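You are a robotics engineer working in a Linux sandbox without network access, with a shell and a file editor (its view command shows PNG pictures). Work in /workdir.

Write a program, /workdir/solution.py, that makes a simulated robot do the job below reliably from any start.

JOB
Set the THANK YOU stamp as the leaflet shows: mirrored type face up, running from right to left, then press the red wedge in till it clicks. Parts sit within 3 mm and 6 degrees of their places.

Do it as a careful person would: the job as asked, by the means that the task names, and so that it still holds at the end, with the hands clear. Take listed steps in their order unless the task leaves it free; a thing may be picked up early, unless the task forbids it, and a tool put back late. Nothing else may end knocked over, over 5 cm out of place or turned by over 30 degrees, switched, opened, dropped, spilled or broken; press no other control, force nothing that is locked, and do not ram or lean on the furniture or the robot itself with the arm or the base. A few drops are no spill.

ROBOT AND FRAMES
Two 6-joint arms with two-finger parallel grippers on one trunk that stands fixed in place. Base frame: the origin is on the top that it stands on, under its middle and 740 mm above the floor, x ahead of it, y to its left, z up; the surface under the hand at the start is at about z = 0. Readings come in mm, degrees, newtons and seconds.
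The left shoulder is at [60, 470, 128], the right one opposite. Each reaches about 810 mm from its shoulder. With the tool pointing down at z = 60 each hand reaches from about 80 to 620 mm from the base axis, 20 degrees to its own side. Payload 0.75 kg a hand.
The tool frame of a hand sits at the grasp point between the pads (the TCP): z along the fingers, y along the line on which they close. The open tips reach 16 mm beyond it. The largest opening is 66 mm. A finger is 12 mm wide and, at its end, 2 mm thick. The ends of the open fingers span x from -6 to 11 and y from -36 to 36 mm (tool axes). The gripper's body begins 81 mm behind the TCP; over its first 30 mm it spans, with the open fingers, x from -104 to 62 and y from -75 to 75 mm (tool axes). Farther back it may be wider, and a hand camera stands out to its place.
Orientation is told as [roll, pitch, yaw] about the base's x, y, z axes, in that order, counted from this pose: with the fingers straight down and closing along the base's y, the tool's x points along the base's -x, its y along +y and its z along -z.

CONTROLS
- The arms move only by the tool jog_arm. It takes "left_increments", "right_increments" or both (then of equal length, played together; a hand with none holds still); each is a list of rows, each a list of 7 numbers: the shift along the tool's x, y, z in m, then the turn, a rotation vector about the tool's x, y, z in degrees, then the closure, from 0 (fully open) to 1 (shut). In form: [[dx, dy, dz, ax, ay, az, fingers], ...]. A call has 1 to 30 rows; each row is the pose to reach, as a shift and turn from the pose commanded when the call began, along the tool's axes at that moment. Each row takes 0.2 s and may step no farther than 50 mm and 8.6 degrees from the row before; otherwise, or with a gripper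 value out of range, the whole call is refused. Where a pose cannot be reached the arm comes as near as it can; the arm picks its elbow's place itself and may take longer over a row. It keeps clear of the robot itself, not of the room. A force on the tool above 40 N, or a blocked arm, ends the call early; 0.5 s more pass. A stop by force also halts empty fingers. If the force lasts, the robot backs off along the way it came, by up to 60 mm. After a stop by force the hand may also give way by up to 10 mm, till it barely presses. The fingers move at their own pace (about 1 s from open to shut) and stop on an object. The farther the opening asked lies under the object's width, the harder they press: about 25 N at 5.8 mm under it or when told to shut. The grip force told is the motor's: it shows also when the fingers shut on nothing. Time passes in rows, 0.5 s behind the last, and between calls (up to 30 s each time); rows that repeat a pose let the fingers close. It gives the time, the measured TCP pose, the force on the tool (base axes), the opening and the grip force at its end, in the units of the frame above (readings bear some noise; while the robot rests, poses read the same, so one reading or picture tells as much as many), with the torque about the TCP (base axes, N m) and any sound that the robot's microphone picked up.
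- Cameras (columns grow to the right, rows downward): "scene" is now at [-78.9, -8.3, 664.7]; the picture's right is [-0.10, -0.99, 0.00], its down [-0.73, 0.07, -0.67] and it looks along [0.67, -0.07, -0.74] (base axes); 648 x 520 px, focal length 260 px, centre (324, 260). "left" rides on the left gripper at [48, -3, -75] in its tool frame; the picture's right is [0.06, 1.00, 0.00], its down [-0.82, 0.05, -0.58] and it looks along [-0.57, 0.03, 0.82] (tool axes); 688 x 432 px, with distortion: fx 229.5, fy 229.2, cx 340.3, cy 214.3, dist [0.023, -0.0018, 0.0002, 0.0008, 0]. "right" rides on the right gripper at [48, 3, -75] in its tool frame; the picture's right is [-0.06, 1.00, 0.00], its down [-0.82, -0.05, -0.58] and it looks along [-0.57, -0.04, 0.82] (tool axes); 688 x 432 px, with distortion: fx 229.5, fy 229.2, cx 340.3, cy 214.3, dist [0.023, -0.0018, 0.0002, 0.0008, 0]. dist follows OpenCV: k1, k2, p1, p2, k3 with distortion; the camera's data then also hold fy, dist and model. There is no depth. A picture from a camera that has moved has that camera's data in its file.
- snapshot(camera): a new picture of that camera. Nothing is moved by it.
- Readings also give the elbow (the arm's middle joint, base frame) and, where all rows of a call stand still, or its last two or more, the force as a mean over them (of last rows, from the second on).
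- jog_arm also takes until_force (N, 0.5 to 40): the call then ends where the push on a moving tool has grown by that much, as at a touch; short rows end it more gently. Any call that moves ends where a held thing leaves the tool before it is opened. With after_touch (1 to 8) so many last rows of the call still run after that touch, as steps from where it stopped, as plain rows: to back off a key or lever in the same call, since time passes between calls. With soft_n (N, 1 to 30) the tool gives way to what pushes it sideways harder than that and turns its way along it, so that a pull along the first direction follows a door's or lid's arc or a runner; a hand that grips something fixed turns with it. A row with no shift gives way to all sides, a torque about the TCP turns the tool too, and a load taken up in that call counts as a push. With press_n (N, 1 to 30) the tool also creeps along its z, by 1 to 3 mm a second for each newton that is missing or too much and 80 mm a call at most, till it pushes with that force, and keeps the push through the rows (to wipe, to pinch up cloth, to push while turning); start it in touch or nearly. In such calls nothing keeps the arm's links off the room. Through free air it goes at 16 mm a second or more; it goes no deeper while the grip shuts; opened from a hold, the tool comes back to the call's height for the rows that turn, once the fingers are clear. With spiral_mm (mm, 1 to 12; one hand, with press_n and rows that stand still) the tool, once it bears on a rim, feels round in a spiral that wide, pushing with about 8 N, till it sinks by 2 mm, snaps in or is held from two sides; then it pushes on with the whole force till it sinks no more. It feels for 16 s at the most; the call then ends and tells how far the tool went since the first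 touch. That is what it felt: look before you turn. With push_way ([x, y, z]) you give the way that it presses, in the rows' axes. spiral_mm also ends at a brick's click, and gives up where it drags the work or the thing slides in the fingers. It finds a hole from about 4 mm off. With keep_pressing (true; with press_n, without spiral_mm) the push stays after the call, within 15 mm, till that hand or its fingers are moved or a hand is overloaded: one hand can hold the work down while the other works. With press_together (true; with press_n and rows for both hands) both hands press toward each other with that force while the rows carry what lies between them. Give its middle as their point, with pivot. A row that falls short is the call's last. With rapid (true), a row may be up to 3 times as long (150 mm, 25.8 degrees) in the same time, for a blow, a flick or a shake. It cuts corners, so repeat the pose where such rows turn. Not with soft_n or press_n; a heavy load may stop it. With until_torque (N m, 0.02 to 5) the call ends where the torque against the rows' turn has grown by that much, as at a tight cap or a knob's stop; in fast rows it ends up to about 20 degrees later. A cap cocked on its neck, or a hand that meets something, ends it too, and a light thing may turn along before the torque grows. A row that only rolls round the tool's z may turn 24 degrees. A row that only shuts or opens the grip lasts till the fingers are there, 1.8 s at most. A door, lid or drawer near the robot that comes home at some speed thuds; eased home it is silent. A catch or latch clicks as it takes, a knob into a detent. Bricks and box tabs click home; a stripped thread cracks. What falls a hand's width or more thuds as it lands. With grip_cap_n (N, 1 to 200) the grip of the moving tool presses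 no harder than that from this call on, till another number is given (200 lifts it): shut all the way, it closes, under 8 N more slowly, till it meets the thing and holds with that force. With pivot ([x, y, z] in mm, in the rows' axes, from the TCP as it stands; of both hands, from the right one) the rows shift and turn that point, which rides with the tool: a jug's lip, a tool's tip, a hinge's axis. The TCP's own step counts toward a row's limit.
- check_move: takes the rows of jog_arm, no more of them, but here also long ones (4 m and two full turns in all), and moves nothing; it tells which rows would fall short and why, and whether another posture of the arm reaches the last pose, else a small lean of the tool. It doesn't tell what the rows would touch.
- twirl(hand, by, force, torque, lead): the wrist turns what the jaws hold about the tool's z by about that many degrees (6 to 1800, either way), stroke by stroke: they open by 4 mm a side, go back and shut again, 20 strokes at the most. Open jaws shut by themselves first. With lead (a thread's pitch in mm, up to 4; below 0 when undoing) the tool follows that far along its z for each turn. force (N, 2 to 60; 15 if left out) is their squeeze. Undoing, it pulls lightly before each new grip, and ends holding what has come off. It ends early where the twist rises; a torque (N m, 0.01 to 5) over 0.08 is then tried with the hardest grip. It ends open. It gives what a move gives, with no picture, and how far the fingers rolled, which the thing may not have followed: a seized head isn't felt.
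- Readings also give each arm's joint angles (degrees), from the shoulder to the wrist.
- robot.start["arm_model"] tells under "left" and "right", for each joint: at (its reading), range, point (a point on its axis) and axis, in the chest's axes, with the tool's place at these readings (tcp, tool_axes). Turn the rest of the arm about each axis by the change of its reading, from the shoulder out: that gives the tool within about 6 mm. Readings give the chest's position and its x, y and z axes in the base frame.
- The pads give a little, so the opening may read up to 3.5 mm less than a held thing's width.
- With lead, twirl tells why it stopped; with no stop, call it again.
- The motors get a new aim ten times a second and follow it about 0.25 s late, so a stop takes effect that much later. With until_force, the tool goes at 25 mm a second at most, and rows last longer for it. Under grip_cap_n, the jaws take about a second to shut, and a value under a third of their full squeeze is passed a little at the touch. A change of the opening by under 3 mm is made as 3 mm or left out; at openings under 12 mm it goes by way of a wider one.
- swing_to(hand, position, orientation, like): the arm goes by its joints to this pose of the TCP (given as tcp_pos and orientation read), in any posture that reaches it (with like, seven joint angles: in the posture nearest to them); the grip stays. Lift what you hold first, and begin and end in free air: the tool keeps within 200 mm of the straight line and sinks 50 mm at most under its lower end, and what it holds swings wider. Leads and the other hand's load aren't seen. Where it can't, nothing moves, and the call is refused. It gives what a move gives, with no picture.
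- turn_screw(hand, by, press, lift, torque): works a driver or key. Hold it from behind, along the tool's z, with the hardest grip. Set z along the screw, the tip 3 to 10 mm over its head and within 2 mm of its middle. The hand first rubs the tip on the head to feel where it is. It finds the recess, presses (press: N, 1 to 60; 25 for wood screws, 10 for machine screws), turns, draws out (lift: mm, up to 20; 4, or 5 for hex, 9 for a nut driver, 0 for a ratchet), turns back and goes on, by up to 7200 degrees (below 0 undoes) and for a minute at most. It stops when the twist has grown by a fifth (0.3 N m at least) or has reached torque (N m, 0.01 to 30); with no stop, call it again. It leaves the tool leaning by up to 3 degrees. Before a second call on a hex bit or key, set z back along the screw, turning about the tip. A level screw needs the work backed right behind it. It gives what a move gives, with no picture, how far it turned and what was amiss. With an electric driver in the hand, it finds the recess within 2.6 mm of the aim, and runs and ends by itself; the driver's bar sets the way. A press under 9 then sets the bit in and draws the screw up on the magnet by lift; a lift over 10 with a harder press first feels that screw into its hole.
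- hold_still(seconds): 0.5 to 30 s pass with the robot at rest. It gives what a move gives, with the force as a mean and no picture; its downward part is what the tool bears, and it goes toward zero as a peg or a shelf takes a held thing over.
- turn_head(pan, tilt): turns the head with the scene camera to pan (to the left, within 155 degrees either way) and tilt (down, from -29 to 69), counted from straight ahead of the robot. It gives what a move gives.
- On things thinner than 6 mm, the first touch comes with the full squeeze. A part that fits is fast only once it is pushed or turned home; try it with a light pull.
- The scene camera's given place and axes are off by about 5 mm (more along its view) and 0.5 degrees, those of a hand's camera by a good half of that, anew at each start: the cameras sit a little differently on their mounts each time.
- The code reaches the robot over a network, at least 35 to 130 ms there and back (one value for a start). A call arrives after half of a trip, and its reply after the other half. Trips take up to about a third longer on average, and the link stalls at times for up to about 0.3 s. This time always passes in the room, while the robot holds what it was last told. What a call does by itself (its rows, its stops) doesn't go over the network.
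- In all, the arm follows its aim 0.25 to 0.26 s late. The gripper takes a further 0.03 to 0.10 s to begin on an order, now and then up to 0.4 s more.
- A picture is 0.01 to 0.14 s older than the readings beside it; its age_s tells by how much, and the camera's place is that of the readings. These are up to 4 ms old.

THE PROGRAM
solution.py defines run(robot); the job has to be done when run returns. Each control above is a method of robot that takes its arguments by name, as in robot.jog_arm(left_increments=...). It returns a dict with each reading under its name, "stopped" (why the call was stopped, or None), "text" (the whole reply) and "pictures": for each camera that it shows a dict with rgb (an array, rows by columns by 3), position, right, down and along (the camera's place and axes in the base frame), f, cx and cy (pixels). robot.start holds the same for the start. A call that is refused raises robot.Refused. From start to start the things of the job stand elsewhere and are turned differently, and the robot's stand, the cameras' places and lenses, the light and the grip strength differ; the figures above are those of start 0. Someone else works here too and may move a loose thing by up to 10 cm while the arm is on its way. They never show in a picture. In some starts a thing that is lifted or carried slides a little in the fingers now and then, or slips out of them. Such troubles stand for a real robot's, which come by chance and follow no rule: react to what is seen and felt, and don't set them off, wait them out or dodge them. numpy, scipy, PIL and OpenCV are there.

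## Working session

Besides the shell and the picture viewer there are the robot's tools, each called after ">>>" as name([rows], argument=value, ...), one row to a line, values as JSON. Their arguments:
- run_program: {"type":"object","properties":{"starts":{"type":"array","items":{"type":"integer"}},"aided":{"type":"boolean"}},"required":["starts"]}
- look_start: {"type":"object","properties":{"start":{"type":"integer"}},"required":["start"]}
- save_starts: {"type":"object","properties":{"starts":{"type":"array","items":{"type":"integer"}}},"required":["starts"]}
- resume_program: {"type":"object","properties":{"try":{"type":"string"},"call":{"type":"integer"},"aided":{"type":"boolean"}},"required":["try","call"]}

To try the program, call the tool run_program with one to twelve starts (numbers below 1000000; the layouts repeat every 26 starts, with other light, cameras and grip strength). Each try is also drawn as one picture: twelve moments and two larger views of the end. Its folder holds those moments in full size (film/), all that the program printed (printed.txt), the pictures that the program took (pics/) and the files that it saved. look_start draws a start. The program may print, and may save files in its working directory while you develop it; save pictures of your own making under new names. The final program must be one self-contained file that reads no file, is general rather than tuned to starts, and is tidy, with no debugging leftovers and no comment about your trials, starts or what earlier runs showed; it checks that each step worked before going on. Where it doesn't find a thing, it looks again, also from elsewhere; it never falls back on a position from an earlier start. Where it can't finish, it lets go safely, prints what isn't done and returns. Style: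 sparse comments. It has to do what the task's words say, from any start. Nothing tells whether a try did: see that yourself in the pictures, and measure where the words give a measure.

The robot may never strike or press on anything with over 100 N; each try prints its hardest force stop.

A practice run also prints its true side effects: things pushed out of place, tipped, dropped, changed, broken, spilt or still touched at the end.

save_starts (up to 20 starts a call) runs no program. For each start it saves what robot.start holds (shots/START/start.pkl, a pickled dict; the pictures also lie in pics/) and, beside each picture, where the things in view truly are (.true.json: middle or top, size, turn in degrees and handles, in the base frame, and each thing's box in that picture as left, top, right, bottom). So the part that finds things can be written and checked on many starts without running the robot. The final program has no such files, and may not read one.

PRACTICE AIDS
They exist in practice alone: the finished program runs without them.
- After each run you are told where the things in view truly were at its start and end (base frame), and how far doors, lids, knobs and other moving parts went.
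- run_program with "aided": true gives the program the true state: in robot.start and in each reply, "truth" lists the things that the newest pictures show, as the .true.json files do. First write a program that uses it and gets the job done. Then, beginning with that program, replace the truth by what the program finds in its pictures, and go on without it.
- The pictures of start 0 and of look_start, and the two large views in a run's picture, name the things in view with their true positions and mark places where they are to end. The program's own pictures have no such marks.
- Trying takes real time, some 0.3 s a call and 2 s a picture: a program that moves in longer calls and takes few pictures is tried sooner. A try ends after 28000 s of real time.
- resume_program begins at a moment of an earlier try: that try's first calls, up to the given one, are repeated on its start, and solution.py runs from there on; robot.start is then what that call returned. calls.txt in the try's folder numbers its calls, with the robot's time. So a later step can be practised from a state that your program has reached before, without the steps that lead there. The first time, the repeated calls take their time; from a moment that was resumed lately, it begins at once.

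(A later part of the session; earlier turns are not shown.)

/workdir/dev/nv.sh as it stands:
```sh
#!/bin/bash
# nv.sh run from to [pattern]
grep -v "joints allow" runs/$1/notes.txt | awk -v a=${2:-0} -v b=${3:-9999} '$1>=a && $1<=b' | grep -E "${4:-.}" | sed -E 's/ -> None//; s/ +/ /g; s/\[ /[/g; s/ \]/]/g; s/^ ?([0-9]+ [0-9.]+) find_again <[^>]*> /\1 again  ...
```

```bash
cd /workdir; W=170 dev/nv.sh 029_start140 42 76 'travel|lower| go |see_load|MISH|look' | head -40; echo;  W=170 dev/nv.sh 029_start134 103 116 'travel|lower| go |see_load|MISH|look'; echo;  W=230 dev/nv.sh 029_start132 78 96
```

```text
 42 82.8 lower [82.8 200.1 55.5] az-154 lean12 1.2 miss [-0.1 -1. 0.2]  F[0.6, -0.9, 2.7] 
 43 84.1 go [85.9 201.7 38.9] az-154 lean12 8 miss [0. -1.4 -0.5]  F[0.7, -1.6, 2.4] 
 45 90.8 travel [-0. -78.8 83.4] az90 lean12 miss [-1.2 0.7 -1.2]  F[0.4, -0.9, 3.7] 
 46 90.8 see_load True [2.8 0.1 1.8 -0.7 0.6 0.4] err [-0.5 2.6 3.3]
 47 92.1 lower [0.2 -81. 69.7] az90 lean13 1.5 miss [0.9 -0.1 -1.8]  F[0.5, -0.6, 2.1] 
 48 92.1 see_load True [-0.1 -0. 0.1 -0.2 -0.2 -0.1] err [-0.1 2.3 3.]
 49 93.4 lower [0.3 -81. 65.8] az90 lean12 0.8 miss [-0.2 -0.1 -1.2]  F[0.8, -2.0, 3.2] 
 50 94.8 go [0.3 -81. 52.8] az90 lean12 6 miss [0.6 -1.1 3.]  F[1.8, -5.0, 10.4] 
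 50 94.8 MISHAP set_in_row the part doesn't go in
 52 96.2 see_load True [-0.5 0.1 0.9 -0.7 0.3 0.] err [0.5 1.3 2.4]
 53 99.3 travel [-53.6 -44.6 61.6] az90 lean13 miss [-2.4 -1.1 -0.4]  F[0.8, -0.8, 1.8] 
 54 99.3 see_load True [0. -0.1 -0.2 -0.3 -1. -0.3] err [0.5 1.9 2.8]
 55 100.6 lower [-53.5 -45.1 48.4] az90 lean12 3 miss [1.8 -1.4 1.5]  F[-1.3, 7.0, 0.1] 
 56 102.0 go [-53.5 -45.1 40.2] az90 lean12 5 miss [0.9 -1. 3.6]  F[1.2, -1.7, 12.3] 
 58 104.3 go [-52.9 -43.6 79.3] az90 lean12 miss [0.4 2.2 -1.]  F[0.1, -1.4, -4.9] 
 62 114.1 travel [-52.9 -41.1 83.5] az-91 lean0 36.0 miss [-0.3 -0.3 -1.5]  F[0.3, 0.6, 3.0] 
 66 116.7 lower [-52.8 -41.3 55.5] az-91 lean0 1.2 miss [0.9 -0.1 -1.7]  F[-0.1, 1.6, 3.7] 
 67 118.1 go [-52.8 -41.3 38.5] az-91 lean0 8 miss [-0.6 0.1 1.5]  F[-0.1, 0.6, 2.2] 
 69 122.0 travel [-0. -73.9 85.] az-90 lean0 miss [0.9 -0.2 2.6]  F[-1.0, 0.6, 3.0] 
 70 122.0 see_load True [0.2 -0.1 -0.4 -0.1 0.5 0.1] err [-0. -0.7 0.]
 71 123.3 lower [-0.1 -73.9 68.6] az-90 lean1 1.5 miss [-0.1 -0.1 0.4]  F[1.1, 1.2, 2.4] 
 72 123.3 see_load True [1.1 -0. 1.1 0.6 -2. 0.3] err [-0.1 -1.5 2.3]
 73 124.6 lower [0. -72.1 65.4] az-90 lean2 0.8 miss [0.4 -0.2 -0.7]  F[-2.5, -7.4, -1.8] 
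 74 126.0 go [0. -72.1 52.4] az-90 lean2 6 miss [0. 0.7 2.5]  F[0.3, -0.6, 9.8] 
 74 126.0 MISHAP set_in_row the part doesn't go in
 76 127.4 see_load True [-0. -0. 0.1 0.5 0.3 0.3] err [-0.1 -0.7 2.3]

105 172.9 lower [-16.3 316.2 42.1] az126 lean24 1.2 miss [0.7 0.5 -0.6]  F[1.0, -0.6, 4.2] 
106 174.3 go [-20.3 321.9 26.6] az126 lean24 8 miss [1.1 0.9 -0.5]  F[1.1, -0.7, 2.7] 
109 184.3 travel [-0. -12.1 79.1] az-90 lean24 miss [-1.5 1.8 0.4]  F[0.3, -0.8, 3.4] 
110 184.3 see_load True [0.4 0. -1.3 -0.1 -1.4 0.1] err [0. 0. 1.3]
111 185.7 lower [-0. -12. 61.4] az-90 lean25 1.5 miss [1. 0.3 0.6]  F[0.4, -3.2, 3.2] 
112 185.7 see_load True [0.2 -0. -0.9 0. -1.2 -0.] err [-0.1 -0.3 2.5]
113 187.1 lower [-0. -12. 56.2] az-90 lean27 0.8 miss [0.2 0. -0.2]  F[0.7, -1.7, 2.5] 
114 188.5 go [-0. -12. 43.2] az-90 lean27 6 miss [0.2 -1.2 2.6]  F[-0.1, 1.9, 7.8] 
114 188.5 MISHAP set_in_row the part doesn't go in
116 189.9 see_load True [0.2 -0. -0.6 -0.1 -0.3 0.2] err [-0.1 1.5 1.9]

 78 122.7 grip 31.0 31.0 
 79 124.1 go [-0.9 -58.8 91.9] az-90 lean0 miss [0.6 1.4 1.9]  F[0.1, 1.7, -4.2] 
80 124.1 again view[-2. -102. 168.] -> <H [-0.3 -64.8 32.5] yaw90 tilt0 flat m0.94 q0.70 n1 | err [-0.3 0.2 0.] yaw-90 tilt0> 
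 80 124.1 > survey A
 82 128.2 plan [-88.8 -322.3 12.5] az-38 lean0 False -> <right ('A', 'right', 0, 32) cost1.9 open36 FINAL [0. -47.4 32.5] az-90 lean0> 
 82 128.2 > take <A [-88.8 -322.3 12.5] yaw-38 tilt0 flat m0.96 q0.55 n1 | err [0.2 -0.3 0.] yaw-38 tilt0> <right ('A', 'right', 0, 32) cost1.9 open36 FINAL [0. -47.4 32.5] az-90 lean0> 131
 83 133.9 travel [-93.9 -318.2 75.5] az-38 lean0 36.0 miss [0.5 2.5 3.1]  F[0.8, -0.2, 3.3] 
84 133.9 again view[-59. -345. 152.] -> <A [-88.8 -322.3 12.5] yaw-39 tilt0 flat m0.96 q0.54 n2 | err [0.2 -0.3 0.] yaw-38 tilt0> 
 85 133.9 reaches -> True 
 87 136.6 lower [-93.9 -318.3 47.5] az-39 lean0 1.2 miss [0.4 1.1 1.6]  F[0.3, 0.5, 3.1] 
 88 138.0 go [-93.9 -318.3 30.5] az-39 lean0 8 miss [0.6 0.3 0.7]  F[0.6, 2.0, 3.5] 
 89 139.2 grip 0 0.0 
 89 139.2 MISHAP take the grip missed
 89 139.2 > recover
 90 140.8 > survey A
 93 149.0 travel [-168.2 -274.4 119.3] az-150 lean0 66.0 miss [-0.1 0.1 0.9]  F[-0.4, 0.4, 2.7] 
 94 149.0 look_at [-174. -276.2 12.5] None -> view[-208. -296. 194.] 
 94 149.0 examine [-174. -276.2 12.5] -> <A [-173.7 -285.5 12.5] yaw-40 tilt0 flat m0.97 q0.55 n1 | err [0.3 -0.5 0.] yaw-40 tilt0> 
 94 149.0 plan [-173.7 -285.5 12.5] az-40 lean0 False -> <right ('A', 'right', 0, 0) cost1.9 open36 FINAL [0. -47.4 32.5] az-90 lean0> 
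 94 149.0 > take <A [-173.7 -285.5 12.5] yaw-40 tilt0 flat m0.97 q0.55 n1 | err [0.3 -0.5 0.] yaw-40 tilt0> <right ('A', 'right', 0, 0) cost1.9 open36 FINAL [0. -47.4 32.5] az-90 lean0> 131
 95 153.8 travel [-171.8 -287.1 75.5] az140 lean0 36.0 miss [-0. 0.5 0.4]  F[0.0, 0.2, 3.7] 
 96 153.8 look False [0. 0. 0. -0. -0. -0.]
96 153.8 again view[-204. -257. 150.] UNPLACED -> <A [-173.6 -285.4 12.5] yaw-40 tilt0 flat m0.97 q0.55 n2 | err [0.4 -0.4 0.] yaw-40 tilt0> 
```

```bash
cd /workdir; ls; wc -l src/*.py; W=230 dev/nv.sh 029_start141 0 200 'examine|plan|take|clear' | head -120
```

```text
build.sh
dev
pics
runs
shots
solution.py
src
start0
  111 src/a_geom.py
  167 src/b_view.py
   39 src/c_finger.py
  111 src/d_board.py
  118 src/e_kin.py
  146 src/f_shape.py
  227 src/g_find.py
  242 src/h_arm.py
  174 src/i_plan.py
  487 src/j_job.py
 1822 total
 11 17.0 examine [-0. -248.6 20.5] -> <A [-0.8 -247.3 20.5] yaw113 tilt0 flat m0.96 q0.74 n1 | err [0.2 -0.3 0.] yaw113 tilt0> (1.0s)
 13 19.0 examine [-52.1 -246.1 20.5] -> <K [-50.9 -245.2 20.5] yaw-16 tilt0 flat m0.96 q0.71 n1 | err [0.1 -0.2 0.] yaw-16 tilt0> 
 15 21.4 examine [-96.1 -324. 12.5] -> <U [-88.7 -329.2 12.5] yaw32 tilt0 flat m0.97 q0.68 n1 | err [0.3 -0.2 -0.] yaw33 tilt0> 
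 15 21.4 examine [34.6 -321.5 12.5] -> <H [39.3 -328.4 12.5] yaw7 tilt0 flat m0.97 q0.63 n1 | err [0.3 -0.4 0.] yaw-173 tilt0> 
 15 21.4 examine [49.6 -211.4 20.5] -> <L [55.2 -213.2 20.5] yaw-88 tilt0 flat m0.94 q0.77 n1 | err [0.2 -0.2 -0.] yaw-87 tilt0> 
 20 31.5 examine [-141.3 -183.2 12.5] -> <wedge [-139.6 -182.4 7.] yaw-8 tilt90 flat m0.00 q0.68 n2 | err [0.4 -0.4 -0.] yaw36 tilt90> (2.1s)
 28 50.9 examine [12.4 170.9 20.5] -> <N [11.8 172.2 20.5] yaw149 tilt0 flat m0.94 q0.72 n1 | err [-0.2 0.2 0.] yaw-31 tilt0> (1.1s)
 30 53.1 examine [-24.8 213.1 20.5] -> <E [-25. 213.1 20.5] yaw-94 tilt0 flat m0.94 q0.68 n1 | err [-0. 0.1 0.] yaw-95 tilt0> 
 34 61.4 examine [-40.8 324.6 12.5] -> <unread block [-38.9 327.6 10.8] yaw-91 tilt180 flat m0.00 q0.55 n2> (2.3s)
 34 61.4 examine [4.4 342.2 12.5] -> <O [6.2 343.8 12.5] yaw27 tilt0 flat m0.97 q0.70 n1 | err [0.2 0.8 0.] yaw-156 tilt0> 
 36 66.6 examine [54.7 332.1 12.5] -> <Y [56.9 337.3 12.5] yaw59 tilt0 flat m0.96 q0.52 n1 | err [0.9 0.3 0.] yaw59 tilt0> 
 38 69.7 examine [125.1 156.2 12.5] -> <T [136. 157.4 12.5] yaw81 tilt0 flat m0.97 q0.66 n1 | err [-0. 0.4 0.] yaw81 tilt0> 
 38 69.7 plan [136. 157.4 12.5] az81 lean0 False -> <left ('T', 'left', 0, 31) cost2.1 open36 FINAL [0. -84.5 32.5] az-90 lean0> 
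 38 69.7 > take <T [136. 157.4 12.5] yaw81 tilt0 flat m0.97 q0.66 n1 | err [-0. 0.4 0.] yaw81 tilt0> <left ('T', 'left', 0, 31) cost2.1 open36 FINAL [0. -84.5 32.5] az-90 lean0> 131
45 77.8 took True 
 61 102.6 plan [39.3 -328.4 12.5] az7 lean0 False -> <right ('H', 'right', 1, 32) cost1.0 open36 FINAL [0. -66.7 32.5] az90 lean0> 
 61 102.6 > take <H [39.3 -328.4 12.5] yaw7 tilt0 flat m0.97 q0.63 n1 | err [0.3 -0.4 0.] yaw-173 tilt0> <right ('H', 'right', 1, 32) cost1.0 open36 FINAL [0. -66.7 32.5] az90 lean0> 131
68 111.3 took True 
 80 127.7 plan [-0.8 -247.3 20.5] az113 lean0 False -> <right ('A', 'right', 0, 32) cost1.9 open36 FINAL [0. -47.4 32.5] az-90 lean0> 
 80 127.7 > take <A [-0.8 -247.3 20.5] yaw113 tilt0 flat m0.96 q0.74 n1 | err [0.2 -0.3 0.] yaw113 tilt0> <right ('A', 'right', 0, 32) cost1.9 open36 FINAL [0. -47.4 32.5] az-90 lean0> 131
89 140.8 took True 
107 167.1 plan [11.8 172.2 20.5] az149 lean0 False -> <left ('N', 'left', 1, 0) cost0.8 open36 FINAL [0. -28.6 32.5] az90 lean0> 
107 167.1 > take <N [11.8 172.2 20.5] yaw149 tilt0 flat m0.94 q0.72 n1 | err [-0.2 0.2 0.] yaw-31 tilt0> <left ('N', 'left', 1, 0) cost0.8 open36 FINAL [0. -28.6 32.5] az90 lean0> 131
109 170.7 took False 
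113 176.7 examine [74.5 233. 20.5] -> <N [76.9 237.9 20.5] yaw150 tilt0 flat m0.94 q0.73 n1 | err [-0.1 -0.1 0.] yaw-31 tilt0> 
113 176.7 plan [76.9 237.9 20.5] az150 lean0 False -> <left ('N', 'left', 0, 32) cost1.3 open36 FINAL [0. -28.6 32.5] az-90 lean0> 
113 176.7 > take <N [76.9 237.9 20.5] yaw150 tilt0 flat m0.94 q0.73 n1 | err [-0.1 -0.1 0.] yaw-31 tilt0> <left ('N', 'left', 0, 32) cost1.3 open36 FINAL [0. -28.6 32.5] az-90 lean0> 131
120 184.5 took True 
135 207.5 plan [-50.9 -245.2 20.5] az-16 lean0 False -> <right ('K', 'right', 0, 0) cost3.2 open36 FINAL [0. -10.3 32.5] az-90 lean0> 
135 207.5 > take <K [-50.9 -245.2 20.5] yaw-16 tilt0 flat m0.96 q0.71 n1 | err [0.1 -0.2 0.] yaw-16 tilt0> <right ('K', 'right', 0, 0) cost3.2 open36 FINAL [0. -10.3 32.5] az-90 lean0> 131
142 216.8 took True 
155 234.7 plan [-38.9 327.6 10.8] az-91 lean0 False 
155 234.7 plan [-38.9 327.6 10.8] az-91 lean0 True (2.0s)
155 234.7 plan [-38.9 327.6 10.8] az-91 lean0 True (2.0s)
155 234.7 plan [-38.9 327.6 10.8] az-91 lean0 True (1.9s)
155 234.7 plan [-38.9 327.6 10.8] az-91 lean0 True (1.8s)
155 234.7 > clear_away 
155 234.7 > take <O [6.2 343.8 12.5] yaw27 tilt0 flat m0.97 q0.70 n1 | err [0.2 0.8 0.] yaw-156 tilt0> <left ('O', 'left', 0, 0) cost4.6 open36 aside [66. 0. 20.5] az90 lean0> 131
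162 252.5 took True 
169 263.0 plan [-38.9 327.6 10.8] az-91 lean0 False 
169 263.0 plan [-38.9 327.6 10.8] az-91 lean0 True (2.0s)
169 263.0 plan [-38.9 327.6 10.8] az-91 lean0 True (1.8s)
169 263.0 plan [-38.9 327.6 10.8] az-91 lean0 True (1.8s)
169 263.0 plan [-38.9 327.6 10.8] az-91 lean0 True (1.7s)
169 263.0 > clear_away 
169 263.0 > take <O [67.7 -0.2 20.5] yaw91 tilt0 flat m0.95 q0.71 n1 | err [-0.3 -0.2 0.] yaw-89 tilt0> <left ('O', 'left', 0, 96) cost4.6 open33 aside [66. 0. 20.5] az90 lean0> 131
178 289.0 took True 
185 297.8 plan [-38.9 327.6 10.8] az-91 lean0 False 
185 297.8 plan [-38.9 327.6 10.8] az-91 lean0 True (1.6s)
185 297.8 plan [-38.9 327.6 10.8] az-91 lean0 True (1.9s)
185 297.8 plan [-38.9 327.6 10.8] az-91 lean0 True (1.9s)
185 297.8 plan [-38.9 327.6 10.8] az-91 lean0 True (1.8s)
185 297.8 > clear_away 
185 297.8 > take <O [66.1 0.6 20.5] yaw90 tilt0 flat m0.95 q0.76 n1 | err [0.1 -0.4 0.] yaw-90 tilt0> <left ('O', 'left', 0, 96) cost4.6 open33 aside [66. 0. 20.5] az90 lean0> 131
192 314.0 took True 
199 322.5 plan [-38.9 327.6 10.8] az-91 lean0 False 
199 322.5 plan [-38.9 327.6 10.8] az-91 lean0 True (2.0s)
199 322.5 plan [-38.9 327.6 10.8] az-91 lean0 True (1.8s)
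199 322.5 plan [-38.9 327.6 10.8] az-91 lean0 True (1.9s)
199 322.5 plan [-38.9 327.6 10.8] az-91 lean0 True (1.8s)
199 322.5 > clear_away 
199 322.5 > take <O [67.3 -0.4 20.5] yaw90 tilt0 flat m0.95 q0.75 n1 | err [0.3 -0.4 0.] yaw-90 tilt0> <left ('O', 'left', 0, 96) cost4.6 open33 aside [66. 0. 20.5] az90 lean0> 131
```

```bash
cd /workdir; cat src/j_job.py
```

```text
# The job

HEAD_POSES = ((0, 55), (25, 50), (-25, 50), (0, 68))
GUARDS = (131, 122, 115, 110, 103)
SWEEP = [(x, y * s, 15.0) for s in (-1, 1) for y in (100, 300) for x in (-110, 20, 140)]


class Stuck(Exception):
    """The job can't be finished."""


def is_set(part):
    if part is None or part.name not in ROW:
        return False
    gaps = [gap(part.T, slot(part.name) @ flip) for flip in (HERE, HALF_TURN)[:1 + part.shape.twofold]]
    limits, angle = ((2.2, 4.5, 2), 5) if part.shape.typed else ((2.5, 4, 9), 12)
    return bool(np.all(np.abs(gaps[0][:3]) < limits)) and min(norm(g[3:]) for g in gaps) < rad(angle)


def way_to(view, p):
    return (view.cam[:3, 3] - p) / norm(view.cam[:3, 3] - p)


def shows_well(view, p):
    round_it = p + np.array(list(itertools.product((-17, 17), (-17, 17), (-10, 14))))
    return norm(view.cam[:3, 3] - p) < 220 and way_to(view, p)[2] > 0.6 and view.sees(view.pixels(round_it)).all()


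class Job:
    def __init__(self, robot):
        self.robot = robot
        self.calibration = Calibration()
        self.arms = [Arm(robot, side, self.calibration) for side in SIDES]
        self.parts, self.unknown, self.empty, self.failed = [], [], [], []
        self.board = self.first_overview = self.surveyed = self.taken_from = None
        self.leaflet, self.presses, self.fresh_starts, self.trouble = [], 0, 0, False

    def named(self, name):
        return next((p for p in self.parts if p.name == name), None)

    def missing(self):
        return [name for name in SHAPES if not self.named(name)]

    def remember(self, part):
        if part:
            self.parts = [p for p in self.parts if p.name != part.name or p.name == UNREAD] + [part]
        return part

    def forget(self, part):
        self.parts = [p for p in self.parts if p is not part]

    def solids(self, without=None):
        return [p.solid for p in self.parts if p is not without]

    def standing(self, boxes):
        back = inv(self.calibration.board())
        return [(back @ T, corners) for T, corners in boxes]

    def room(self, without=None, guard=GUARDS[0]):
        """All that the arms keep clear of; the guard is the radius that the robot keeps free round its shoulders."""
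        unknown = [(pose(p=p), box((-18, 18), (-18, 18), (-20, 16))) for p in self.unknown]
        robot = self.standing(MAST + STANDS + shoulder_stands(guard, 88))
        return Solids([TABLE, *FIXTURES, *self.leaflet, *robot, *self.solids(without), *unknown])

    # Looking

    def picture(self, camera):
        return View(self.robot.snapshot(camera=camera)["pictures"][camera])

    def get_ready(self):
        start = self.robot.start
        for arm in self.arms:
            view = View(start["pictures"][arm.side])
            told = inv(read_pose(start, arm.side)) @ view.cam
            arm.swing(parking(arm.side))
            arm.parked = True
            arm.mount = find_mount([view, self.picture(arm.side)], arm.width, told)

    def overview(self):
        for arm in self.arms:
            arm.park(self.room)
        for head in (None, *HEAD_POSES):
            if head:
                self.turn_head(*head)
            view = self.picture("scene")
            board = find_board(view)
            if board is not None:
                view.cam = inv(board) @ view.cam
                if self.board is None or norm(gap(board, self.board) / np.r_[[12] * 3, [rad(3)] * 3]) > 1.5:
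                    self.calibration.place_board(board)
                    self.board, self.leaflet, self.first_overview, self.parts, self.empty = board, [], None, [], []
                    for arm in self.arms:
                        arm.calibrated = False
                self.leaflet = self.leaflet or find_leaflet(view)
                if self.leaflet:
                    overview = Overview(view, board, self.leaflet + self.standing(STANDS), self.first_overview)
                    self.first_overview = self.first_overview or overview
                    return overview
        raise Stuck("the board and the leaflet weren't found")

    def turn_head(self, pan, tilt):
        self.robot.turn_head(pan=pan, tilt=tilt)
        self.first_overview = None

    def use(self, arm):
        """Get the other arm out of the way and, the first time, learn this one's errors over the holder."""
        for other in self.arms:
            if other is not arm:
                other.park(self.room)
        s, good = -arm.chain.sign, 0
        for azimuth, lean, p in ((180, 0, (0, 60, 95)), (100, 15, (0, 70, 80)), (140, 0, (-20, 110, 120)),
                                 (200, 10, (0, 90, 140)), (90, 0, (-30, 150, 110))):
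            T = tip_at(facing(s * azimuth, lean), np.array(p) * [1, s, 1])
            if not arm.calibrated and arm.route(T, self.room(), OPEN):
                arm.travel(T, self.room(), OPEN)
                good += self.look(arm).placed
                arm.calibrated = good == 2
        if not arm.calibrated:
            raise Mishap("the holder doesn't show in the hand's camera")

    def look(self, arm):
        view = self.picture(arm.side)
        mask_fingers(view, arm.mount, arm.width)
        held = [(arm.tool() @ arm.load[1], arm.load[0].box)] if arm.load else []
        self.calibration.board_may_have_moved(0.15)
        view.placed = self.calibration.correct(arm.side, arm.q, view, arm.mount, self.solids() + held)
        return view

    def look_at(self, p, dislike=None):
        """A picture of the place from above, or else from the side that is disliked least; None if there's none."""
        angles = ((48, 25), (42, 8), (30, 0)) if dislike else ((12, 0), (25, 15), (40, 25))
        options = []
        for arm, azimuth, (k, (zenith, lean)) in itertools.product(self.arms, range(0, 360, 30), enumerate(angles)):
            way, R = turn_z(rad(azimuth)) @ turn_y(rad(zenith)) @ EZ, facing(azimuth, lean)
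            to_tip = R @ (TIP - arm.mount[:3, 3])
            T = tip_at(R, p + way * max((max(64 - p[2], 31) - to_tip[2]) / way[2], 0 if dislike else 185) + to_tip)
            cost = arm.strain(T) + 0.4 * abs(arm.joints(T) - arm.q).max() + arm.parked + 0.2 * k * k
            options.append((cost + (dislike(way) if dislike else 0), arm, T))
        room = self.room()
        for cost, arm, T in sorted(options, key=lambda o: o[0])[:20]:
            if cost < 10 and arm.clearance(T, OPEN, room) > 6 and arm.route(T, room, OPEN):
                self.use(arm)
                arm.travel(T, room, OPEN)
                return self.look(arm)
        return None

    def examine(self, seed, views):
        """Find out what lies at the seed, from the views so far and from new ones."""
        def dislike(way):
            if part and part.name == UNREAD:
                repeated = any(norm(way - way_to(v, seed)) < 0.3 for v in shots)
                return 12 * max(0, 0.75 - way @ part.T[:3, 2]) + 10 * repeated
            return sum(9 * math.exp(-3 * norm(way - way_to(v, seed)) ** 2) for v in shots)
        others, part = self.solids(), None
        shots = sorted((v for v in views if shows_well(v, seed)), key=lambda v: norm(v.cam[:3, 3] - seed))[:1]
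        for count in range(1, 5):
            if len(shots) < count:
                view = self.look_at(seed, dislike if shots else None)
                if view is None:
                    break
                shots.append(view)
                views.append(view)
            letter = read_letter(shots[-1], seed, others)
            if letter and letter.flat and letter.T[2, 2] > 0.9 and letter.match > 0.8:
                return letter
            if count == 1:
                part = letter
                continue
            for guess in (p for p in (letter, part) if p and p.name != UNREAD):
                guess = guess.again(shots, 2.5, 8, 10).again(shots).settled()
                if guess.sure():
                    return guess
            wedge = "wedge" in self.missing() and match_outline([SHAPES["wedge"]], shots, seed, others)
            if wedge:
                return wedge
            area = max(colour_blob(shots[-1], seed, wooden, others + HOLDER + RIMS)[1] for wooden in (False, True))
            if area < 60 and not hidden(seed[None], shots[-1].cam[:3, 3], others + HOLDER)[0]:
                self.empty.append(seed)
                return None
            shapes = {WIDTHS[n]: UNREAD_SHAPES[n] for n in self.missing() if n in UNREAD_SHAPES}
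            part = match_outline(list(shapes.values()), shots, seed, others) if shapes else None
            seed = part.place if part else seed
            if part and (count > 2 or part.T[2, 2] < -0.7):
                return part
        return part if len(shots) > 1 else None

    def explain(self, seeds_left, views=()):
        """Examine seeds till all parts are known; seeds_left leaves out what the known ones explain."""
        views, done = list(views), []
        while len(self.parts) < len(SHAPES) and len(done) < 40:
            seeds = [s for s in seeds_left() if all(norm((s - d)[:2]) > 12 for d in done + self.empty + self.unknown)]
            if not seeds:
                break
            done.append(min(seeds, key=lambda s: norm(s - done[-1])) if done else seeds[0])
            if not self.remember(self.examine(done[-1], views)):
                self.unknown.append(done[-1])
            known = [p.place for p in self.parts] + self.empty
            self.unknown = [s for s in self.unknown if all(norm((s - p)[:2]) > 20 for p in known)]

    def along_holder(self):
        """Seeds in the channel and, where it is filled, on top of the type."""
        P = np.array([(0.0, y, 33) for y in range(-84, 85, 21)])
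        return P + np.outer(self.room().distance(P + 3 * EZ) <= 0, 24 * EZ)

    def survey(self, name):
        """Take stock of the table, and search ever more widely while the named part is missing."""
        overview = self.overview()
        self.parts = [p for p in self.parts if overview.shows(p) or in_holder(p.place)]
        self.unknown, before = [], len(self.parts)
        for least in (0.45, 0.28, 0.18):
            if least > 0.2 or self.lacks(name):
                self.explain(lambda: overview.seeds(self.solids(), least))
        if self.lacks(name):
            self.empty, self.unknown = [], []
            self.explain(self.along_holder)
        for head in HEAD_POSES[:3]:
            if self.lacks(name):
                self.turn_head(*head)
                overview = self.overview()
                self.explain(lambda: overview.seeds(self.solids(), 0.3))
        for p in SWEEP:
            view = self.lacks(name) and self.look_at(np.array(p))
            if view:
                near = Overview(view, self.board, self.leaflet + self.standing(STANDS))
                self.explain(lambda: [s for s in near.seeds(self.solids(), 0.3) if norm(s - p) < 140], [view])
        if self.lacks(name):
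            raise Stuck(f"the {name} wasn't found")
        complete = len(self.parts) >= len(SHAPES)
        self.unknown = [] if complete else self.unknown
        self.surveyed = name if complete or len(self.parts) == before else None

    def find_again(self, part, view):
        """Refit a known part in a new view; forget it if it is no longer there."""
        self.forget(part)
        seen = part.refit(view, self.solids())
        if seen is None or seen.name == UNREAD and seen.shape.facing(view, seen.T)[-1] > 0.5:
            seen = read_letter(view, part.place, self.solids()) or (seen if seen and seen.T[2, 2] < 0.7 else None)
        return self.remember(seen)

    def check_row(self, view):
        for part in [p for p in self.parts if in_holder(p.place) and shows_well(view, p.place)]:
            part.views = []
            seen = part.refit(view, self.solids(part))
            self.forget(part)
            self.remember(seen if is_set(seen) else self.examine(part.place, []))

    # Handling

    def take(self, part, move, guard):
        arm = move.arm
        self.use(arm)
        self.failed.append(move.key)
        arm.clicked = False
        arm.travel(backed(part.T @ move.grip, HOVER), self.room(), move.opening)
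        seen = self.find_again(part, self.look(arm))
        if seen is None or seen.name != part.name:
            self.surveyed = None
            return False
        if norm(gap(seen.T, part.T) / np.r_[[6] * 3, [rad(12)] * 3]) > 1:
            return False
        tool, planner = seen.T @ move.grip, Planner(self.arms, part.shape, self.room(seen, guard - 2))
        if planner.take_cost(move, seen.T) == np.inf or not arm.reaches([shifted(tool, -2 * EZ), raised(tool, 95)]):
            self.failed.append(move.key)
            return False
        arm.follow(line(arm.tool(), backed(tool, 30), 14), move.opening)
        arm.lower(backed(tool, 17), 1.2)
        self.forget(seen)
        arm.go(tool, 8)
        if norm(arm.miss(tool)) > 4:
            raise Mishap("the fingers didn't get round the part")
        held = inv(arm.tool()) @ seen.T
        arm.grip(0)
        if not -4.5 < arm.width - move.span < 3:
            raise Mishap("the grip missed")
        held[1, 3] = 0
        arm.load = part.shape, pose(inv(move.grip)[:3, :3], held[:3, 3])
        self.failed, self.taken_from = [], seen.T
        if in_holder(seen.place) and 3 < tilt(seen.T) < 25:
            # A block that is canted in the channel would lift the holder with it.
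            arm.go(pose(levelled(seen.T), seen.place + 5 * EZ) @ inv(arm.load[1]), 2)
        return True

    def see_load(self, arm):
        """Measure how the part sits between the fingers; tells whether both it and the board showed."""
        view = self.look(arm)
        shape, held = arm.load
        tool = view.cam @ inv(arm.mount)
        for wide in (1, 2):
            B = twists_in(pose(held[:3, :3]), spread([2.5 * wide, 0.5, 2.5 * wide], [1.2, 6 * wide, 1.2]))
            part = Part(shape, [view], Part(shape, [view], tool @ held, B, [], 20 * wide).T, 0.7 * B / wide, [])
            if part.sure(0.45):
                ray = way_to(view, part.place)
                in_depth = ray @ (part.place - apply(tool, held[:3, 3]))
                arm.load = shape, inv(tool) @ shifted(part.T, -ray * np.clip(in_depth, -3, 3) / 2)
                return view.placed
        return False

    def let_go(self, arm):
        shape, held = arm.load
        T, arm.load = arm.tool() @ held, None
        arm.grip(arm.width + 1 + SPARE)
        self.calibration.board_may_have_moved(0.5)
        arm.go(shifted(arm.tool(), 42 * EZ))
        view = self.look(arm)
        expected = Part(shape, [view], T, spread(1.5, 2), self.solids()).settled()
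        expected.views = []
        seen = self.find_again(expected, view)
        if not seen or not seen.flat or in_holder(seen.place) and not is_set(seen):
            self.forget(seen)
            self.remember(self.examine(T[:3, 3], []))

    def set_aside(self, arm, target):
        arm.travel(shifted(target, 20 * EZ) @ inv(arm.load[1]), self.room())
        self.see_load(arm)
        tool = target @ inv(arm.load[1])
        arm.lower(shifted(tool, 7 * EZ), 3)
        arm.go(shifted(tool, -1.2 * EZ), 5)
        self.let_go(arm)

    def set_in_row(self, arm, target):
        """Lower the part a little short of the row's end, and slide a block up against it."""
        def tool(dy, dz):
            return shifted(target, (0, dy, dz)) @ inv(arm.load[1])
        shape = arm.load[0]
        last = [p.place[1] - slot(p.name)[1, 3] for p in map(self.named, ROW[:ROW.index(shape.name)][-1:]) if p]
        short = max(last + [0]) + 4 if shape.typed else min(max(last + [0]) / 2, 1)
        arm.travel(tool(short, 33), self.room())
        for height, within in ((17, 1.5), (13, 0.8)):
            if not self.see_load(arm):
                raise Mishap("the part or the holder doesn't show")
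            if arm.clearance(tool(0, 0), arm.width + SPARE, self.room()) < -3 or arm.strain(tool(0, 0)) == np.inf:
                raise Mishap("the part sits badly in the fingers")
            arm.lower(tool(short, height if shape.typed else height + 11), within)
        arm.go(tool(short, 0), 6)
        if arm.miss(tool(short, 0))[2] > 2 and arm.push < 5:
            arm.go(tool(short, -2), 4)
        if arm.miss(tool(short, 0))[2] > (2.5 if shape.typed else 8):
            raise Mishap("the part doesn't go in")
        if shape.typed:
            arm.go(tool(-1.2, 0), 4)
        self.let_go(arm)

    def carry(self, part, move, guard):
        if self.take(part, move, guard):
            (self.set_in_row if move.final else self.set_aside)(move.arm, move.target)

    def way_aside(self, shape, room, takes):
        planners = (Planner(self.arms, shape, room, self.failed, anyhow) for anyhow in (False, True))
        return next(filter(None, (planner.aside(takes(planner)) for planner in planners)), None)

    def clear_away(self, parts):
        """Set aside the first of these parts that can be taken."""
        for cramped, part in itertools.product((False, True), parts):
            guard = GUARDS[-cramped]
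            move = self.way_aside(part.shape, self.room(part, guard), lambda planner: planner.takes(part.T, cramped))
            if move:
                return self.carry(part, move, guard)
        raise Stuck("no grip reaches a part that has to be moved")

    def advance(self, name):
        """Take the named part one move nearer to its slot, or make room for that."""
        part = self.named(name) or self.named(UNREAD)
        loose = [p for p in self.parts if p.name in (*ROW[ROW.index(name):], UNREAD)]
        intruders = sorted((p for p in loose if in_holder(p.place)), key=lambda p: -p.place[1])
        if any(p is not part for p in intruders):
            return self.clear_away(intruders)
        for guard in GUARDS:
            move = Planner(self.arms, part.shape, self.room(part, guard), self.failed).plan(part.T, guard < GUARDS[0])
            if move:
                return self.carry(part, move, guard)
            self.unknown = []
        away = {p: min(norm(p.place - part.place), norm(p.place - slot(name)[:3, 3])) for p in loose if p is not part}
        return self.clear_away([*sorted((p for p in away if away[p] < 70), key=away.get), part])

    def press_wedge(self):
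        for y in (-45, 40):
            view = self.look_at(np.array([0.0, y, 33]))
            if view:
                self.check_row(view)
        if self.next_name():
            return
        if self.presses == 4:
            raise Stuck("the wedge doesn't click")
        room = self.room(self.named("wedge"))
        home = apply(slot("wedge"), SHAPES["wedge"].half * EZ)
        options = [(arm, tip_at(facing(azimuth, lean), home))
                   for arm in self.arms for azimuth in range(0, 360, 15) for lean in (-12, 0, 12, 24)]
        arm, tool = min(options, key=lambda o: o[0].strain(o[1]) + lean_cost(o[1]) + 2 * abs(o[1][1, 0])
                        + (o[0].side == "right") + tight_cost(o[0].clearance(o[1], 0, room)))
        self.use(arm)
        arm.travel(shifted(tool, 30 * EZ), self.room(), 0)
        wedge = self.named("wedge")
        self.look(arm)
        tool = tip_at(tool[:3, :3], apply(wedge.T, wedge.shape.half * EZ))
        arm.lower(shifted(tool, 6 * EZ), 0.8)
        arm.go(shifted(tool, -EZ), 4)
        self.presses += 1
        arm.press()
        self.calibration.board_may_have_moved(1)
        arm.go(shifted(tool, 45 * EZ))
        arm.grip(OPEN)
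        self.check_row(self.look(arm))

    def recover(self):
        """Get clear after a mishap, and set down what is still held."""
        self.surveyed = None
        for arm in (arm for arm in self.arms if not arm.parked):
            if not arm.load and arm.width > max(8, arm.opening + 3):
                arm.grip(min(OPEN, arm.width + 5))
            arm.lift()
            if arm.load and arm.width > 8:
                self.see_load(arm)
                shape, held = arm.load
                move = self.way_aside(shape, self.room(), lambda planner: [Move(arm, inv(held), arm.width, 0)])
                self.set_aside(arm, move.target if move else self.taken_from)
            arm.load = None
        self.trouble = False

    def unset(self):
        return [name for name in ROW if not is_set(self.named(name))]

    def next_name(self):
        return next(iter(self.unset()), None)

    def locked(self):
        wedge = self.named("wedge")
        return any(arm.clicked for arm in self.arms) and wedge is not None and in_holder(wedge.place)

    def lacks(self, name):
        return not (self.named(name) or name != "wedge" and self.named(UNREAD))

    def step(self):
        name = self.next_name()
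        if not all(arm.mount is not None for arm in self.arms):
            self.get_ready()
        elif name is None:
            self.press_wedge()
        elif name != self.surveyed or self.lacks(name):
            self.survey(name)
        else:
            self.advance(name)

    def withdraw(self):
        for arm in self.arms:
            arm.park(self.room)

    def withdrawn(self):
        return all(arm.parked for arm in self.arms)

    def start_afresh(self):
        """Forget what was seen of the loose parts, in case some of it is wrong."""
        self.parts = [p for p in self.parts if is_set(p)]
        self.unknown, self.empty, self.failed, self.surveyed = [], [], [], None
        self.fresh_starts += 1

    def keep_at(self, action, done, tries):
        for _ in range(tries):
            try:
                if self.trouble:
                    self.recover()
                if done():
                    return
                action()
            except (Mishap, self.robot.Refused):
                self.trouble = True
            except Stuck:
                if self.fresh_starts == 2:
                    raise
                self.start_afresh()
        raise Stuck("too many steps went wrong")

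    def left_undone(self):
        names = ", ".join(self.unset())
        return [f"not seen in place: {names}"] * bool(names) + ["the wedge hasn't clicked"] * (not self.locked())


def run(robot):
    job, faults = Job(robot), []
    for action, done, tries in ((job.step, job.locked, 150), (job.withdraw, job.withdrawn, 5)):
        try:
            job.keep_at(action, done, tries)
        except Stuck as why:
            faults.append(str(why))
    faults += job.left_undone()
    print("Not done: " + "; ".join(faults) if faults else "The type is set and the wedge has clicked in.")
```

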